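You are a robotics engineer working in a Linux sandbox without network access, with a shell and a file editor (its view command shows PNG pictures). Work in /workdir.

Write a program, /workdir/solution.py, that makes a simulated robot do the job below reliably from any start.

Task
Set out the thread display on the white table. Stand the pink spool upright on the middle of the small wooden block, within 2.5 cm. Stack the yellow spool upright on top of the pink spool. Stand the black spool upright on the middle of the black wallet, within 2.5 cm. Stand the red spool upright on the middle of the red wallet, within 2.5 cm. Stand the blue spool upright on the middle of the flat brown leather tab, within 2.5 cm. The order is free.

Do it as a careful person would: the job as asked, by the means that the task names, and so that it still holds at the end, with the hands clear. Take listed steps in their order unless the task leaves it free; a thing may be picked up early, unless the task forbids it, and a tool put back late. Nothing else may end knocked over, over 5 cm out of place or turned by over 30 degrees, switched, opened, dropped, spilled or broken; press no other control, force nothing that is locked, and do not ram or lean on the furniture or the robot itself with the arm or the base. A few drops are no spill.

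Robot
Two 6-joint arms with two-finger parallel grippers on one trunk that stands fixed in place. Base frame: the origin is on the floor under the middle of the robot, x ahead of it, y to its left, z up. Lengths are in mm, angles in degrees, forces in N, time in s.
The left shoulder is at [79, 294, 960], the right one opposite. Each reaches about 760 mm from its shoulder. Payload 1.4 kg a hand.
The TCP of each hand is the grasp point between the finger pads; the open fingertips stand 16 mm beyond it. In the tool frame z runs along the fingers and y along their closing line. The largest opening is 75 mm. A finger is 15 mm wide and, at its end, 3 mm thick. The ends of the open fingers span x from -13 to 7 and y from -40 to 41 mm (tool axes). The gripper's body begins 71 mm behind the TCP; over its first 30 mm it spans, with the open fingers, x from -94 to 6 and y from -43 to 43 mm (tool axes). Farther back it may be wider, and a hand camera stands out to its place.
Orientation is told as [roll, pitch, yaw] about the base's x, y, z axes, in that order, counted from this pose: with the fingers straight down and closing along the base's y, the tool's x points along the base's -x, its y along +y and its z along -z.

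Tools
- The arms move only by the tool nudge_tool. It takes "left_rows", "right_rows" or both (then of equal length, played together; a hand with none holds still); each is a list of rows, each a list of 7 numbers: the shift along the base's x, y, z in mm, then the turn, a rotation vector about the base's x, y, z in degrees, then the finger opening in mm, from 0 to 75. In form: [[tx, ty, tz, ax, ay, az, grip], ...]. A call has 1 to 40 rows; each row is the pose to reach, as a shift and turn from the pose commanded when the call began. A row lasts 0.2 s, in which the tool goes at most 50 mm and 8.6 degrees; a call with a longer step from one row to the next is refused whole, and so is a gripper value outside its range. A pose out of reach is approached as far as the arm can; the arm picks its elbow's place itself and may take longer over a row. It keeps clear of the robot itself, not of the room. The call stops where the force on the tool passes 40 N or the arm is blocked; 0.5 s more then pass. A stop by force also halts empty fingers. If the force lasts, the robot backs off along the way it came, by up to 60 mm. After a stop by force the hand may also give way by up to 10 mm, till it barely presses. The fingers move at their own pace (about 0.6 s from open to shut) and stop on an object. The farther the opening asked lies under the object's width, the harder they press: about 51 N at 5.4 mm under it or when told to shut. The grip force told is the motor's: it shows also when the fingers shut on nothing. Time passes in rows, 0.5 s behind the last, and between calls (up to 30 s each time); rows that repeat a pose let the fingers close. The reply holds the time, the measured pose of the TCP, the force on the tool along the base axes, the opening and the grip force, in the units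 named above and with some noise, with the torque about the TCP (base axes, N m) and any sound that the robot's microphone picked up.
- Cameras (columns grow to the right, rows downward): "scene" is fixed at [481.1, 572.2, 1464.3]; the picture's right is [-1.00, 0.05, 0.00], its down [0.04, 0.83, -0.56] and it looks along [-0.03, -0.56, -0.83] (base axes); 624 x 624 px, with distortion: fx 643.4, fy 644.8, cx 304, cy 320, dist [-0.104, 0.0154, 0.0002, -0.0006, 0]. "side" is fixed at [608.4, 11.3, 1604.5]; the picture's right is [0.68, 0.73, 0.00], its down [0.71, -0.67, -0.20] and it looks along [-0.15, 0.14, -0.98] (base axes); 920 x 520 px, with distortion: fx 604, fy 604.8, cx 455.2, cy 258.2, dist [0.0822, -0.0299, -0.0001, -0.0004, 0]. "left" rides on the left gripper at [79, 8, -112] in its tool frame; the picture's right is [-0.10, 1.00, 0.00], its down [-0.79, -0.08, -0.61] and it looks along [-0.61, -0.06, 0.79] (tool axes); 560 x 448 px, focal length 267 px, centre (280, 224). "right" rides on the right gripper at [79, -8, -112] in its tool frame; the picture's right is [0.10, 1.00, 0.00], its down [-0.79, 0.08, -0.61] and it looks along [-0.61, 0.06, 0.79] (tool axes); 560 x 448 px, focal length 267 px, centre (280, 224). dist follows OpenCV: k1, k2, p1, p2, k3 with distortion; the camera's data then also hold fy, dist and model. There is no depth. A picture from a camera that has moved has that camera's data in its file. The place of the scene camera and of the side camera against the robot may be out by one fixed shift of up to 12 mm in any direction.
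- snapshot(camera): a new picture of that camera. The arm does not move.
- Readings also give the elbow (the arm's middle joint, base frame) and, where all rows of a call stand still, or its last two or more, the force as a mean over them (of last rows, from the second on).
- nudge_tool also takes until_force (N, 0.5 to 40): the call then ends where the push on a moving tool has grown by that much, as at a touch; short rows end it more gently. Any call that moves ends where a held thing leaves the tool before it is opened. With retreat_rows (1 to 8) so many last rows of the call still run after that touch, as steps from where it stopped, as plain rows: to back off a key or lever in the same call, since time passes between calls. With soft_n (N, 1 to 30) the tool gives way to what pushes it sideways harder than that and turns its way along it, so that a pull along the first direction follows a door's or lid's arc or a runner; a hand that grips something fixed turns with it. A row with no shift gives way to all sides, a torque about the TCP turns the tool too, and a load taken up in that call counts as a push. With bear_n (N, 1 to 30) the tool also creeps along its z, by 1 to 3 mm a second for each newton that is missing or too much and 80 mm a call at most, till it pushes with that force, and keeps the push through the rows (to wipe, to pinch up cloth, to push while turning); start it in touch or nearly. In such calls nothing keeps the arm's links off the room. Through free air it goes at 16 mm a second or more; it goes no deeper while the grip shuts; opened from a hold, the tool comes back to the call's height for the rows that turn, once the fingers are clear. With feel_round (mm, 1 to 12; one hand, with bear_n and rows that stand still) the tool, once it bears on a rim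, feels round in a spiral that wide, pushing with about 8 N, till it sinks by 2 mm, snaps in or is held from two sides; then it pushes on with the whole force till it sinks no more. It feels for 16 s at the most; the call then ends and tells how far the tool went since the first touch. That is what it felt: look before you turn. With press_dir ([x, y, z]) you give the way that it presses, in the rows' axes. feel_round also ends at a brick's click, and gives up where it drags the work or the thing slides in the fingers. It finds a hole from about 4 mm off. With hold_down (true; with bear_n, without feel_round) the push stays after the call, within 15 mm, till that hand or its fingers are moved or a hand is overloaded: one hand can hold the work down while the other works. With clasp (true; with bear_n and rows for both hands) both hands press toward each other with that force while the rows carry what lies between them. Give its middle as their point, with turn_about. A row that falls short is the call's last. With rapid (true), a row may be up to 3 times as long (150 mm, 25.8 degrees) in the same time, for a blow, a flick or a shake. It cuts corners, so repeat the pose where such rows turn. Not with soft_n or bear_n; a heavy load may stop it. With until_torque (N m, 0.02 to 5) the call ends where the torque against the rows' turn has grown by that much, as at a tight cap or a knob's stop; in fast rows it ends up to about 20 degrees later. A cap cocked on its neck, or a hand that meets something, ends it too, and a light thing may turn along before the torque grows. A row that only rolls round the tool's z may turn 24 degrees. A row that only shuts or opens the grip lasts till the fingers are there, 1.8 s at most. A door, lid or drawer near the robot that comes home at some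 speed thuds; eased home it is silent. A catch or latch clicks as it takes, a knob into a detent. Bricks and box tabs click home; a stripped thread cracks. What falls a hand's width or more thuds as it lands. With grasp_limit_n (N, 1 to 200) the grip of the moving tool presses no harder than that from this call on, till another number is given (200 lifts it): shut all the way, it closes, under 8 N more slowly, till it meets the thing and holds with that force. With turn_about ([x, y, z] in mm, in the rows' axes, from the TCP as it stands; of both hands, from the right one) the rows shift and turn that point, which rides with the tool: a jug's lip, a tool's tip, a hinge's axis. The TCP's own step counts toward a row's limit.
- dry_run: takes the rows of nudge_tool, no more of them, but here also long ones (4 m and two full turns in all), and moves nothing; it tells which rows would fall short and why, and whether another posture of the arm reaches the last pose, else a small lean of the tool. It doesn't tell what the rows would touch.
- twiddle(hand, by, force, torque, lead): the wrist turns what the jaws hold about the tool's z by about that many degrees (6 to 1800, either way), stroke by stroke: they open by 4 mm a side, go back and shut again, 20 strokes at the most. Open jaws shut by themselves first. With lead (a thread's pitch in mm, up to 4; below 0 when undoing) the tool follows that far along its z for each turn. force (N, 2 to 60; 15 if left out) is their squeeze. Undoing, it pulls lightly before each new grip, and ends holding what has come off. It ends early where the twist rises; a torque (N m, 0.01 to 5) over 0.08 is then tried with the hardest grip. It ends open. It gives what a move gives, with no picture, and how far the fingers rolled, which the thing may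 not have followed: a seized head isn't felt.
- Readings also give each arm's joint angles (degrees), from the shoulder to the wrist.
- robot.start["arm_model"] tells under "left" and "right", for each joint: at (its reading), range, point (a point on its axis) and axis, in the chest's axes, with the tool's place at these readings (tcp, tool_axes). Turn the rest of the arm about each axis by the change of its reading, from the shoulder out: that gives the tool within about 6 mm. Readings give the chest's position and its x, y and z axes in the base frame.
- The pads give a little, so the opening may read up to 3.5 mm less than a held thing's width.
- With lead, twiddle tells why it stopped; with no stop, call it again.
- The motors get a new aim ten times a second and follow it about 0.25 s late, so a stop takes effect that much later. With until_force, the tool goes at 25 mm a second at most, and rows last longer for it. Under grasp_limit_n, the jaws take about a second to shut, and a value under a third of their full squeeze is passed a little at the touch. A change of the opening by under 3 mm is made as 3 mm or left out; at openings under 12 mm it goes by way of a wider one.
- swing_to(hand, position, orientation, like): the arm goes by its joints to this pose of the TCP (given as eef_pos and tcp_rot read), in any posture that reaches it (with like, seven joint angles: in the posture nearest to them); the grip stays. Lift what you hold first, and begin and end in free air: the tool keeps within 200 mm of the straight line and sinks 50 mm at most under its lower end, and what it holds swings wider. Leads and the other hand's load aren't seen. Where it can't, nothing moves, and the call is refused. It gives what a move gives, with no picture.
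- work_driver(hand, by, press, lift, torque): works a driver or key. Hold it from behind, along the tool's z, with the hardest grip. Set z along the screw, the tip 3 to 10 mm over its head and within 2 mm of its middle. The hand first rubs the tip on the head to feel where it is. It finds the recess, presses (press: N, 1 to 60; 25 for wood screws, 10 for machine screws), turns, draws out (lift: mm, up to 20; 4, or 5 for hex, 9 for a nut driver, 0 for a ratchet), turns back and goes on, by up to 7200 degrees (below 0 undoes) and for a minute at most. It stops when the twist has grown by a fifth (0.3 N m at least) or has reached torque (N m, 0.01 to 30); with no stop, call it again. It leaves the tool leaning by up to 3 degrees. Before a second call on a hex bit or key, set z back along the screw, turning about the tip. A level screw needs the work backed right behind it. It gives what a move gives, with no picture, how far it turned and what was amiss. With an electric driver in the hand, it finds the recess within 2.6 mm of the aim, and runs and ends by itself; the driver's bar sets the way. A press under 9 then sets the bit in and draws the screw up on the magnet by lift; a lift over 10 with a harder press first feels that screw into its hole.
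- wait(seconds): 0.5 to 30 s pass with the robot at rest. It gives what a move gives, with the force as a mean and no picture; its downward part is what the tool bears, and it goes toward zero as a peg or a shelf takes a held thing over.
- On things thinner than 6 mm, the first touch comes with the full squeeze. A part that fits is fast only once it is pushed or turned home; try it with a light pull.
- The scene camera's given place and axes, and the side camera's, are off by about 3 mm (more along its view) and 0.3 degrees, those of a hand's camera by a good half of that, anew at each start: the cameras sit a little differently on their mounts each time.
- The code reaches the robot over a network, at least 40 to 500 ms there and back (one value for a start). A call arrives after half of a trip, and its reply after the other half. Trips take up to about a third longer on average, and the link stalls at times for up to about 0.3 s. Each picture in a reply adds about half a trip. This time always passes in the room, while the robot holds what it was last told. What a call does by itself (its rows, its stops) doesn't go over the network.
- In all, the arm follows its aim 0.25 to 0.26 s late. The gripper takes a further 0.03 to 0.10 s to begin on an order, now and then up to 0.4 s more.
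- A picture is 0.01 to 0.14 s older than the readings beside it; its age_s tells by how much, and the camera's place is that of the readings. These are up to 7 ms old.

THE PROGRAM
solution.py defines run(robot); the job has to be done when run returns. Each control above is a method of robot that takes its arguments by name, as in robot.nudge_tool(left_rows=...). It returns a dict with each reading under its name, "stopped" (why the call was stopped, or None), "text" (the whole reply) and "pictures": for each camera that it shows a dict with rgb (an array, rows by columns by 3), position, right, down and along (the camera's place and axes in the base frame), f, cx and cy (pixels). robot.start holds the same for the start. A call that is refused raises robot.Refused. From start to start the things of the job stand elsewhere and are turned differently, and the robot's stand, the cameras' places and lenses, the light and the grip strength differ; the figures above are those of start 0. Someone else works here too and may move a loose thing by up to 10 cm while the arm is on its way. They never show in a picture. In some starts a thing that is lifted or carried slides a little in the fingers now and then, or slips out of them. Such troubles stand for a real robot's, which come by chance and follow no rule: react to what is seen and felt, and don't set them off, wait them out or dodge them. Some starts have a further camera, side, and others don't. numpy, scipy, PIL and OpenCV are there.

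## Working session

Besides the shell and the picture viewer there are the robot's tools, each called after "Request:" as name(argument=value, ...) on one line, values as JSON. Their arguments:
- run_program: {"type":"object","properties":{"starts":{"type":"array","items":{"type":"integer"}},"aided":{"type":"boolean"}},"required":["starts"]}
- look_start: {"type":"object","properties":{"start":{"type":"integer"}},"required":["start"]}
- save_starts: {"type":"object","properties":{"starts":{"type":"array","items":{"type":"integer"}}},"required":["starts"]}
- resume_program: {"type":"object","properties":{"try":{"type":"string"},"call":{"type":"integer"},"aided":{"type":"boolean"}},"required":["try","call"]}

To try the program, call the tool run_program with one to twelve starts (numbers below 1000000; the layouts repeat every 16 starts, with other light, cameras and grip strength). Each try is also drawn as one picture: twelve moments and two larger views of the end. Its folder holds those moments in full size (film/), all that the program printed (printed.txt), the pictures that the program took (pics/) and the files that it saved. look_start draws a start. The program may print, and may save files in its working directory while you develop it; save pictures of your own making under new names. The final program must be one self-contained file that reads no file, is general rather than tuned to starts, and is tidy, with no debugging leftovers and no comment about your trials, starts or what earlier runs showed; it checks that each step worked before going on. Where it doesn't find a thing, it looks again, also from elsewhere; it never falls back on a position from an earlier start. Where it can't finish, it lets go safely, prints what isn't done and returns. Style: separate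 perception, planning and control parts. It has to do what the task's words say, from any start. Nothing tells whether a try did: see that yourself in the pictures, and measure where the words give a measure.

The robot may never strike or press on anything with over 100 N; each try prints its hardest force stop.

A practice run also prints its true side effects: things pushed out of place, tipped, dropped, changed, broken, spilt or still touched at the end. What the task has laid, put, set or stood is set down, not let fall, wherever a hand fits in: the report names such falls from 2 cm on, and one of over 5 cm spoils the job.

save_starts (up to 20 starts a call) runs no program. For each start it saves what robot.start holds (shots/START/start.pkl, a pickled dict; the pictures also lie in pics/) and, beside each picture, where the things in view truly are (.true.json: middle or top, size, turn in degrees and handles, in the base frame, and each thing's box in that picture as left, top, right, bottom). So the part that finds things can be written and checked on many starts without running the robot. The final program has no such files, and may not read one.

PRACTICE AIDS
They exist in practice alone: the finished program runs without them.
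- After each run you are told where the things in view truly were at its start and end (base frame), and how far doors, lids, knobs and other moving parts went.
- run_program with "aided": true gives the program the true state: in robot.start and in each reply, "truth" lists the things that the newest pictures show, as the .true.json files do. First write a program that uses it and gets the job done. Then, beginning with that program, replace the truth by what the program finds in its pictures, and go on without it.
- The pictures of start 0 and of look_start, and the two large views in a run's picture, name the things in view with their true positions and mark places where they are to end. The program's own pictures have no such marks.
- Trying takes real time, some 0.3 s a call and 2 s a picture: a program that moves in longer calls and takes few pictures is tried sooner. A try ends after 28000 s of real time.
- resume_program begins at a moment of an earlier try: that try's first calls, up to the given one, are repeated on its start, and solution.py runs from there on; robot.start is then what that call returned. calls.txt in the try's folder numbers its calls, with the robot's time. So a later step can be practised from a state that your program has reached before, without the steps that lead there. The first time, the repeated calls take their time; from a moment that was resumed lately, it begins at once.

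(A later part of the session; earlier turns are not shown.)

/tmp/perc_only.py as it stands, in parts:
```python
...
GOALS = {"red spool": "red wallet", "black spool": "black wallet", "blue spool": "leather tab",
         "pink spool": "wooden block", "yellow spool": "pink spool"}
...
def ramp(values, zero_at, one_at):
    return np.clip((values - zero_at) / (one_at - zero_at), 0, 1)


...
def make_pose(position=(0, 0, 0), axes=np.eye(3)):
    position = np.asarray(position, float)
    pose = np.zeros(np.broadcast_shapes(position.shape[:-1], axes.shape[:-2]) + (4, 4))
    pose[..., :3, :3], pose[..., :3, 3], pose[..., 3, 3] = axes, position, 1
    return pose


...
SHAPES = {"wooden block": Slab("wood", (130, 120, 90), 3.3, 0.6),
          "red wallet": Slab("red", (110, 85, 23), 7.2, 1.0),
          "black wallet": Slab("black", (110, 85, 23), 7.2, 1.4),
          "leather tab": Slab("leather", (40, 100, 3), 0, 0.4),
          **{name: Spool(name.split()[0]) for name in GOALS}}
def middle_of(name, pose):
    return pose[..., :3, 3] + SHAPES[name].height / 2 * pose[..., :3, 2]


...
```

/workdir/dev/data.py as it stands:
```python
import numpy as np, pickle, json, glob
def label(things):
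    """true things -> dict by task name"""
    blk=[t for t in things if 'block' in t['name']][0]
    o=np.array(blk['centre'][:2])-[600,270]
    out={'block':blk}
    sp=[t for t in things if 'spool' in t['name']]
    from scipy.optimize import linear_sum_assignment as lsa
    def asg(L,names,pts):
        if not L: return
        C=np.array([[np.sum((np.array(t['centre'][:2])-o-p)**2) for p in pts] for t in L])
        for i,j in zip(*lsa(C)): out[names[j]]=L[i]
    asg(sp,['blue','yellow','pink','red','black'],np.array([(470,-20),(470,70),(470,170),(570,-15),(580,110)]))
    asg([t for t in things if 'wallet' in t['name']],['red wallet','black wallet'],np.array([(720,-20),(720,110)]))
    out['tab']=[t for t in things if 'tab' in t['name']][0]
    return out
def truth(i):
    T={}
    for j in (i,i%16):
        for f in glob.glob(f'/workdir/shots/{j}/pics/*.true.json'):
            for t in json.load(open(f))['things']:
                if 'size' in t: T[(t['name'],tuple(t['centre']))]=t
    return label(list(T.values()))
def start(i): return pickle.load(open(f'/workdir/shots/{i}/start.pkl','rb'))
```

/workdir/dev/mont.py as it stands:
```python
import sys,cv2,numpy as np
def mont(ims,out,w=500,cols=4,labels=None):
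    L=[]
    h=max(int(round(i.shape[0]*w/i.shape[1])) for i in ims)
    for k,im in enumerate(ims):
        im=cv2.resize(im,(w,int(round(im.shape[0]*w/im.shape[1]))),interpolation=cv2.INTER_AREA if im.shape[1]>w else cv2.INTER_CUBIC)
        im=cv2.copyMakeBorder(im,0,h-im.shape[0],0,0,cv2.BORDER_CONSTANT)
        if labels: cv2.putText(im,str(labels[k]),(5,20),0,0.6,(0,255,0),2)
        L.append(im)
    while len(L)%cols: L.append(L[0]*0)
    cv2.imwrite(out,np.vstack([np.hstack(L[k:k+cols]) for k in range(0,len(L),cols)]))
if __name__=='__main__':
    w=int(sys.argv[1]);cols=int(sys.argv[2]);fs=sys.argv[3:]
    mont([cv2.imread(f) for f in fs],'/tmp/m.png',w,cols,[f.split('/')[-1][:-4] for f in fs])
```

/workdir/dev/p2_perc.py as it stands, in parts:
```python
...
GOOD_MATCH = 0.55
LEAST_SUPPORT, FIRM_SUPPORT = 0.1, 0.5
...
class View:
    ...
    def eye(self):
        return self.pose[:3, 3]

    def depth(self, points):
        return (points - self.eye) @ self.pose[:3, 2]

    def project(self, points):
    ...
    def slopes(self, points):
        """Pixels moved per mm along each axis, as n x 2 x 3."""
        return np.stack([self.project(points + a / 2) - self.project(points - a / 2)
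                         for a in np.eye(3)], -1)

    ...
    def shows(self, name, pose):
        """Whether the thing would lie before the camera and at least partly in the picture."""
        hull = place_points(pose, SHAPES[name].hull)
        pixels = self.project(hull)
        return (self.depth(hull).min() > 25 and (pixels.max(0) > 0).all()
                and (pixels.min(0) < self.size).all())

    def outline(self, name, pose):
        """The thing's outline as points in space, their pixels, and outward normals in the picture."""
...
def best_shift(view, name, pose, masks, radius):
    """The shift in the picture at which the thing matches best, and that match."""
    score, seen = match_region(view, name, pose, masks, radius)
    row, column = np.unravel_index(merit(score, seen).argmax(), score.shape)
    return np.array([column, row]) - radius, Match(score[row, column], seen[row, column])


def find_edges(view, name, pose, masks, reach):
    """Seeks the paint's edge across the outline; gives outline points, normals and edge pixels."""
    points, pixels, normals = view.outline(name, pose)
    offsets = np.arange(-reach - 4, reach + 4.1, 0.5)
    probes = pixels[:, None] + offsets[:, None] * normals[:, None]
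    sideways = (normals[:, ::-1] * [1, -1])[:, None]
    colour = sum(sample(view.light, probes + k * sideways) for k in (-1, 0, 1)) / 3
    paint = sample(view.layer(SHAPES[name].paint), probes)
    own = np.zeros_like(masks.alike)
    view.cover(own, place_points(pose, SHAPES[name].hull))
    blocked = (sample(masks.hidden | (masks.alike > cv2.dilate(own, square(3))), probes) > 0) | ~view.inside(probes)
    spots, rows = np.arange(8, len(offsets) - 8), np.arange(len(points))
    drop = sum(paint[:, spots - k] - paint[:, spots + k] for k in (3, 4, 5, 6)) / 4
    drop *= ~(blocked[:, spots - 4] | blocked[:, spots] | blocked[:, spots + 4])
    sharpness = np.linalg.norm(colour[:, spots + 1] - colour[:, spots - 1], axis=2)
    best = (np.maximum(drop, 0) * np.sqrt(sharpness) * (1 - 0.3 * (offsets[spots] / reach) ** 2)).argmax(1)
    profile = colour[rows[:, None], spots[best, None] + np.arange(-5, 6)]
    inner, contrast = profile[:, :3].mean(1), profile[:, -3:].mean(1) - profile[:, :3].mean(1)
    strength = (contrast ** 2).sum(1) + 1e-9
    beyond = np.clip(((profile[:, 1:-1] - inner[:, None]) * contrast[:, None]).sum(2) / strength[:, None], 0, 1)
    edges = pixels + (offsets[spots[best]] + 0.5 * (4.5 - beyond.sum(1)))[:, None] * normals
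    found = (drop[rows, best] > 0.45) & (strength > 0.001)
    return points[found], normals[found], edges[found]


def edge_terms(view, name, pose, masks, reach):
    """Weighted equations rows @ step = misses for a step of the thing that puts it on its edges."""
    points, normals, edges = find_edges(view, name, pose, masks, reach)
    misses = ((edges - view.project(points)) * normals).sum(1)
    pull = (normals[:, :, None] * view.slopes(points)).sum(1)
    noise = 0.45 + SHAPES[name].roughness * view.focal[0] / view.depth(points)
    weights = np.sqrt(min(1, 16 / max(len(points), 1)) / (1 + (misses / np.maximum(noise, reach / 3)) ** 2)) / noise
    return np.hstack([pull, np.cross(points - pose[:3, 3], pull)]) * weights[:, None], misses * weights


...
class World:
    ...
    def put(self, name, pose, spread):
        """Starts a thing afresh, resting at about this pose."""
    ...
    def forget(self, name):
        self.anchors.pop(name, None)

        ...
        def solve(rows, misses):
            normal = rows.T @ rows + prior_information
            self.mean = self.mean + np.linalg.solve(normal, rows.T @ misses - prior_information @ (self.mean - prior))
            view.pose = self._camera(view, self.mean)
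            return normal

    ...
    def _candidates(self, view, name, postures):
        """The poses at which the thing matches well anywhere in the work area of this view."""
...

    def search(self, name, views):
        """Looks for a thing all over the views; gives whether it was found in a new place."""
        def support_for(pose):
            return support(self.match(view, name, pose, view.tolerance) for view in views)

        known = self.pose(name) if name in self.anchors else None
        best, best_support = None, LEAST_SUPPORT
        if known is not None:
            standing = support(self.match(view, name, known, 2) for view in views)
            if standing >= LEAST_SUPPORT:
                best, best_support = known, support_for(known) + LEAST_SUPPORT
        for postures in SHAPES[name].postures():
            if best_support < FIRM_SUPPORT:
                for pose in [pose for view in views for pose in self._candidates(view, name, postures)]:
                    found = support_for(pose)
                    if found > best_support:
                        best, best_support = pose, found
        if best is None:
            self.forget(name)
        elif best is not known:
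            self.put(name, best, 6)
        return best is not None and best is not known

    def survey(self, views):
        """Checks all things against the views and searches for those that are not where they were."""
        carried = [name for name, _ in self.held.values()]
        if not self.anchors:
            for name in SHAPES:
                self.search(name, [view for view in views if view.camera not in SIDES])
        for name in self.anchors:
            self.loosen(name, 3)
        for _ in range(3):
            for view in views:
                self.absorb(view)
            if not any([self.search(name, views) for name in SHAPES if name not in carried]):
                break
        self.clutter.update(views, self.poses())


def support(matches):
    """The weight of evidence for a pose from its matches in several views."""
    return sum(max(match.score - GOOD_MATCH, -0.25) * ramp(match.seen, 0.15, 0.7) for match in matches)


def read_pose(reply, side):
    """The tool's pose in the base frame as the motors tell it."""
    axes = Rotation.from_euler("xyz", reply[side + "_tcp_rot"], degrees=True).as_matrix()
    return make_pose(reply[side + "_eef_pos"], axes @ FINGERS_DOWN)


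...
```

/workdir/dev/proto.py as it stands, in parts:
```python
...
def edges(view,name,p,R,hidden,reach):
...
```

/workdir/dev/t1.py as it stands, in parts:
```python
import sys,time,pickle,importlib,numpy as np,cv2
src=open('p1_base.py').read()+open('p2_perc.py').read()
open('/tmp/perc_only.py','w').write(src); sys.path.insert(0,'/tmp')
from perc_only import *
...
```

```bash
cd /workdir/dev; python3 - <<'EOF'
s=open('p2_perc.py').read()
def between(s,a,b,new):
    i=s.index(a); j=s.index(b,i); return s[:i]+new+s[j:]
s=s.replace('''    """Seeks the paint's edge across the outline; gives outline points, normals and edge pixels."""''','''    """Seeks the paint's edge across the outline.

    Gives the outline's points with an edge, their normals, how far out the edge lies in pixels,
    and how many points were open to view.
    """''')
s=s.replace('''    edges = pixels + (offsets[spots[best]] + 0.5 * (4.5 - beyond.sum(1)))[:, None] * normals
''','''    misses = offsets[spots[best]] + 0.5 * (4.5 - beyond.sum(1))
''')
s=s.replace('''    return points[found], normals[found], edges[found]
''','''    return points[found], normals[found], misses[found], (found | ~blocked.any(1)).sum()


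def edge_noise(view, name, points):
    return 0.45 + SHAPES[name].roughness * view.focal[0] / view.depth(points)


def edge_agreement(view, name, pose, masks):
    """The share of the outline along which the picture has an edge of the thing's shape."""
    points, normals, misses, in_view = find_edges(view, name, pose, masks, 2)
    slack = np.column_stack([normals, np.ones(len(points))])
    misses = misses - slack @ np.linalg.solve(slack.T @ slack + 2 * np.eye(3), slack.T @ misses)
    return (1.5 + (np.abs(misses) < edge_noise(view, name, points)).sum()) / (3 + in_view)
''')
s=s.replace('''    points, normals, edges = find_edges(view, name, pose, masks, reach)
    misses = ((edges - view.project(points)) * normals).sum(1)
''','''    points, normals, misses, _ = find_edges(view, name, pose, masks, reach)
''').replace("    noise = 0.45 + SHAPES[name].roughness * view.focal[0] / view.depth(points)\n    weights","    noise = edge_noise(view, name, points)\n    weights")
s=between(s,'    def search(','    def survey(','''    def _support(self, name, pose, views):
        """The weight of evidence that the views give for a pose."""
        total = 0
        for view in views:
            if view.shows(name, pose):
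                masks = self.masks(view, name, pose)
                shift, (score, seen) = best_shift(view, name, pose, masks, view.tolerance)
                if name in GOALS and score > 0.3:
                    shifted = make_pose(np.linalg.pinv(view.slopes(middle_of(name, pose))) @ shift) @ pose
                    score *= 0.55 + 0.45 * ramp(edge_agreement(view, name, shifted, masks), 0.25, 0.6)
                total += max(score - GOOD_MATCH, -0.25) * ramp(seen, 0.15, 0.7)
        return total

    def search(self, name, views):
        """Looks for a thing all over the views; gives whether it was found in a new place."""
        best, best_support = None, LEAST_SUPPORT
        known = self.pose(name) if name in self.anchors else None
        known_support = -1 if known is None else self._support(name, known, views)
        if known_support > LEAST_SUPPORT:
            best, best_support = known, known_support + LEAST_SUPPORT
        for postures in SHAPES[name].postures():
            if best_support < FIRM_SUPPORT:
                for pose in [pose for view in views for pose in self._candidates(view, name, postures)]:
                    support = self._support(name, pose, views)
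                    if support > best_support:
                        best, best_support = pose, support
        if best is None:
            self.forget(name)
        elif best is not known:
            self.put(name, best, 6)
        return best is not None and best is not known

''')
s=between(s,'def support(matches)','def read_pose(','')
open('p2_perc.py','w').write(s)
EOF
sed -i 's#/tmp/perc_only.py#/tmp/perc_only%d.py#; ' t1.py
python3 - <<'EOF'
s=open('/workdir/dev/t1.py').read()
s=s.replace("open('/tmp/perc_only%d.py','w').write(src); sys.path.insert(0,'/tmp')\nfrom perc_only import *","exec(src)")
open('/workdir/dev/t1.py','w').write(s)
EOF
python3 t1.py side $(seq 0 19) > /tmp/a.txt & python3 t1.py scene,side $(seq 0 19) > /tmp/b.txt; wait; cat /tmp/a.txt /tmp/b.txt
```

```text
0 11.2s table 1.2 shift [ 3.9 -4.4] worst (np.float64(1.5), 'red wallet') missing [] []
1 6.6s table 1.1 shift [-3.9 -5.3] worst (np.float64(1.6), 'black wallet') missing [] []
2 3.6s table -0.7 shift [ 0.7 -5.3] worst (np.float64(1.1), 'red wallet') missing [] []
3 5.3s table -1.0 shift [4. 3.] worst (np.float64(1.9), 'black wallet') missing [] []
4 4.3s table 0.6 shift [ 6.6 -9.1] worst (np.float64(1.7), 'wooden block') missing [] []
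5 5.6s table 2.7 shift [ 4.  -2.6] worst (np.float64(1.6), 'pink spool') missing [] []
6 7.5s table 3.0 shift [-5.3 -5.6] worst (np.float64(1.5), 'red wallet') missing [] []
7 5.1s table -1.3 shift [2.4 5.5] worst (np.float64(1.2), 'black wallet') missing [] []
8 12.0s table 7.6 shift [-11.   -3.8] worst (np.float64(4.2), 'black wallet') missing [] []
9 4.6s table 4.1 shift [ 4.4 11.6] worst (np.float64(1.5), 'black wallet') missing [] []
10 4.5s table 2.3 shift [3.8 3. ] worst (np.float64(1.8), 'black wallet') missing [] []
11 10.4s table 1.9 shift [-1.   1.4] worst (np.float64(2.7), 'black wallet') missing [] []
12 5.9s table 3.3 shift [-7.9  3.6] worst (np.float64(1.4), 'wooden block') missing [] []
13 6.5s table 0.8 shift [-5.9  0.5] worst (np.float64(1.2), 'wooden block') missing [] []
14 7.5s table -2.8 shift [5.  1.8] worst (np.float64(2.1), 'leather tab') missing [] []
15 11.2s table 2.7 shift [-3.3  3.7] worst (np.float64(2.1), 'wooden block') missing [] []
16 11.8s table 9.4 shift [-12.3  -5.3] worst (np.float64(5.7), 'black wallet') missing [] []
17 13.9s table 7.6 shift [ 4.2 -9.6] worst (np.float64(1.5), 'wooden block') missing [] []
18 5.4s table 4.3 shift [5.4 9.8] worst (np.float64(1.6), 'wooden block') missing [] []
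19 4.5s table -0.1 shift [-4.3 -2.1] worst (np.float64(1.3), 'wooden block') missing [] []
0 9.4s table 2.2 shift [0.5 8.9] worst (np.float64(9.0), 'wooden block') missing [] []
1 6.6s table -0.2 shift [-0.8 -2.2] worst (np.float64(7.0), 'wooden block') missing [] []
2 12.4s table -3.6 shift [22.6 12.7] worst (np.float64(12.9), 'wooden block') missing [] []
3 16.2s table -3.7 shift [29.5  6.4] worst (np.float64(16.1), 'black wallet') missing [] []
4 12.1s table 0.5 shift [2.3 9.3] worst (np.float64(8.2), 'wooden block') missing [] []
5 10.3s table 4.0 shift [-0.2 -5.2] worst (np.float64(4.1), 'wooden block') missing [] []
6 9.9s table 2.3 shift [ 5.2 -0.9] worst (np.float64(4.1), 'black wallet') missing [] []
7 9.9s table 0.8 shift [  1.4 -10.8] worst (np.float64(3.0), 'red wallet') missing [] []
8 4.9s table -2.4 shift [17.8  9. ] worst (np.float64(3.8), 'black wallet') missing ['blue spool'] []
9 8.5s table 0.9 shift [ -6.3 -30.8] worst (np.float64(20.0), 'wooden block') missing [] []
10 3.5s table -4.3 shift [ 15.8 -11.6] worst (np.float64(9.9), 'leather tab') missing [] []
11 6.8s table -0.2 shift [  4.9 -21.3] worst (np.float64(17.2), 'red wallet') missing [] []
12 8.8s table 3.7 shift [ -3.7 -11.3] worst (np.float64(10.6), 'red wallet') missing ['black spool'] []
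13 5.6s table 7.6 shift [ -2.4 -17.4] worst (np.float64(38.4), 'black spool') missing ['black wallet'] ['black spool']
14 10.2s table -8.7 shift [ 24.1 -16.9] worst (np.float64(451.6), 'black spool') missing ['yellow spool'] []
15 10.2s table 4.4 shift [ 15.3 -14.5] worst (np.float64(7.5), 'wooden block') missing ['black spool'] []
16 9.6s table 5.6 shift [-10.7   7.5] worst (np.float64(7.0), 'wooden block') missing [] []
17 7.6s table 0.8 shift [0.8 1. ] worst (np.float64(4.0), 'leather tab') missing [] []
18 13.1s table -4.7 shift [9.3 5.8] worst (np.float64(85.7), 'black wallet') missing ['yellow spool', 'black spool'] []
19 5.3s table -10.5 shift [22.9  1.1] worst (np.float64(12.1), 'black wallet') missing [] []
```

```bash
cd /workdir/dev; python3 - <<'EOF'
import data,numpy as np
np.set_printoptions(suppress=True,precision=1,linewidth=200)
st=data.start(0)
for k,v in st['arm_model']['left'].items(): print(k,v)
for i in range(16):
    st=data.start(i); print(i,st['left_eef_pos'],st['left_tcp_rot'],st['right_eef_pos'],st['right_tcp_rot'])
print(st['text'][:1500]); print(st.keys())
EOF
```

```text
at [17.19, 14.99, 0.0, 91.05, 74.66, 90.31, 17.07]
range [[-148.0, 173.0], [-88.0, 118.0], [0.0, 0.0], [2.0, 175.0], [-88.0, 88.0], [2.0, 178.0], [-118.0, 118.0]]
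point [[60.0, 300.0, -40.9], [79.1, 294.1, 0.0], [79.1, 294.1, 0.0], [144.3, 273.9, 255.0], [385.1, 199.4, 245.0], [422.0, 188.0, 170.5], [383.9, 200.0, 135.7]]
axis [[0.0, 0.0, -1.0], [0.2956, 0.9553, 0.0], [0.0, 0.0, 0.0], [0.2956, 0.9553, 0.0], [0.2956, 0.9553, 0.0], [0.9553, -0.2956, -0.0123], [0.0102, -0.0088, 0.9999]]
slides [False, False, False, False, False, False, False]
tcp [338.6, 201.2, 5.1]
tool_axes [[-0.9999, 0.0021, 0.0102], [0.0021, 1.0, 0.0088], [-0.0102, 0.0088, -0.9999]]
0 [338.4, 201.1, 965.1] [0.5, 0.6, -0.1] [318.6, -95.4, 941.7] [0.5, 0.1, 0.1]
1 [317.4, 233.4, 1006.0] [-0.4, 0.1, -0.1] [262.4, -69.7, 975.8] [0.5, 0.1, 0.1]
2 [304.7, 136.0, 1000.0] [-0.5, 0.0, -0.1] [258.5, -80.2, 1001.2] [-0.3, 0.5, 0.1]
3 [295.8, 158.6, 981.8] [-0.1, -0.7, -0.1] [307.9, -129.8, 962.5] [0.6, -0.2, -0.1]
4 [362.9, 156.6, 941.0] [0.2, -0.4, -0.2] [301.8, -140.7, 966.2] [0.4, 0.1, 0.1]
5 [338.0, 205.1, 935.5] [0.3, -0.3, -0.1] [368.3, -139.0, 914.8] [0.5, 0.0, 0.1]
6 [309.7, 124.8, 966.9] [0.2, -0.3, -0.3] [356.5, -168.2, 941.5] [0.4, 0.0, 0.0]
7 [302.7, 138.4, 974.3] [-0.5, 0.1, 0.0] [321.8, -83.0, 924.9] [0.4, 0.1, 0.2]
8 [267.6, 454.6, 984.3] [0.8, 0.0, 0.1] [298.7, -148.7, 1003.3] [0.5, 0.0, -0.1]
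9 [308.8, 129.8, 961.7] [0.1, -0.5, -0.2] [305.9, -132.4, 960.2] [0.1, 0.2, -0.1]
10 [302.5, 140.9, 960.9] [-0.3, -0.2, -0.3] [308.2, -129.0, 1006.8] [-0.1, -0.3, 0.1]
11 [283.5, 177.9, 993.5] [0.3, -0.2, -0.1] [321.6, -86.2, 935.6] [0.4, 0.0, 0.1]
12 [375.6, 123.3, 905.7] [0.0, -0.5, -0.3] [352.0, -174.2, 928.1] [-0.1, 0.7, 0.0]
13 [269.8, 455.8, 971.4] [0.6, 0.0, 0.2] [395.7, -225.2, 937.9] [0.4, 0.0, 0.0]
14 [312.7, 123.0, 978.5] [-0.3, -1.0, -0.1] [303.2, -141.0, 963.1] [0.4, -0.2, -0.1]
15 [333.9, 213.8, 905.6] [0.3, -0.4, 0.0] [321.0, -83.1, 918.0] [0.2, 0.5, 0.3]
clock: 0.0
left_eef_pos: [333.9, 213.8, 905.6]
left_tcp_rot: [0.3, -0.4, 0.0]
left_ft_force: [0.2, -0.9, 0.6]
left_moment: [0.02, 0.01, -0.06]
left_grip_width: 75.1
left_finger_force: 0.2
left_joint angles: [15.3, 14.4, 0.0, 105.4, 59.8, 90.4, 15.4]
left_elbow: [142.9, 276.9, 1216.0]
right_eef_pos: [321.0, -83.1, 918.0]
right_tcp_rot: [0.2, 0.5, 0.3]
right_ft_force: [-0.4, 0.9, -0.4]
right_moment: [0.0, 0.0, 0.0]
right_grip_width: 75.1
right_finger_force: 0.1
right_joint angles: [35.3, 23.9, 0.0, 89.7, 66.6, 89.6, 35.0]
right_elbow: [164.1, -227.0, 1200.9]
chest position: [0.0, 0.0, 960.1]
chest axes: [[1.0, -0.0004, 0.0], [0.0004, 1.0, 0.0], [0.0, 0.0, 1.0]]
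dict_keys(['stopped', 'text', 'clock', 'left_eef_pos', 'left_tcp_rot', 'left_ft_force', 'left_moment', 'left_grip_width', 'left_finger_force', 'left_joint angles', 'left_elbow', 'right_eef_pos', 'right_tcp_rot', 'right_ft_force', 'right_moment', 'right_grip_width', 'right_finger_force', 'right_joint angles', 'right_elbow', 'chest position', 'chest axes', 'pictures', 'arm_model'])
```

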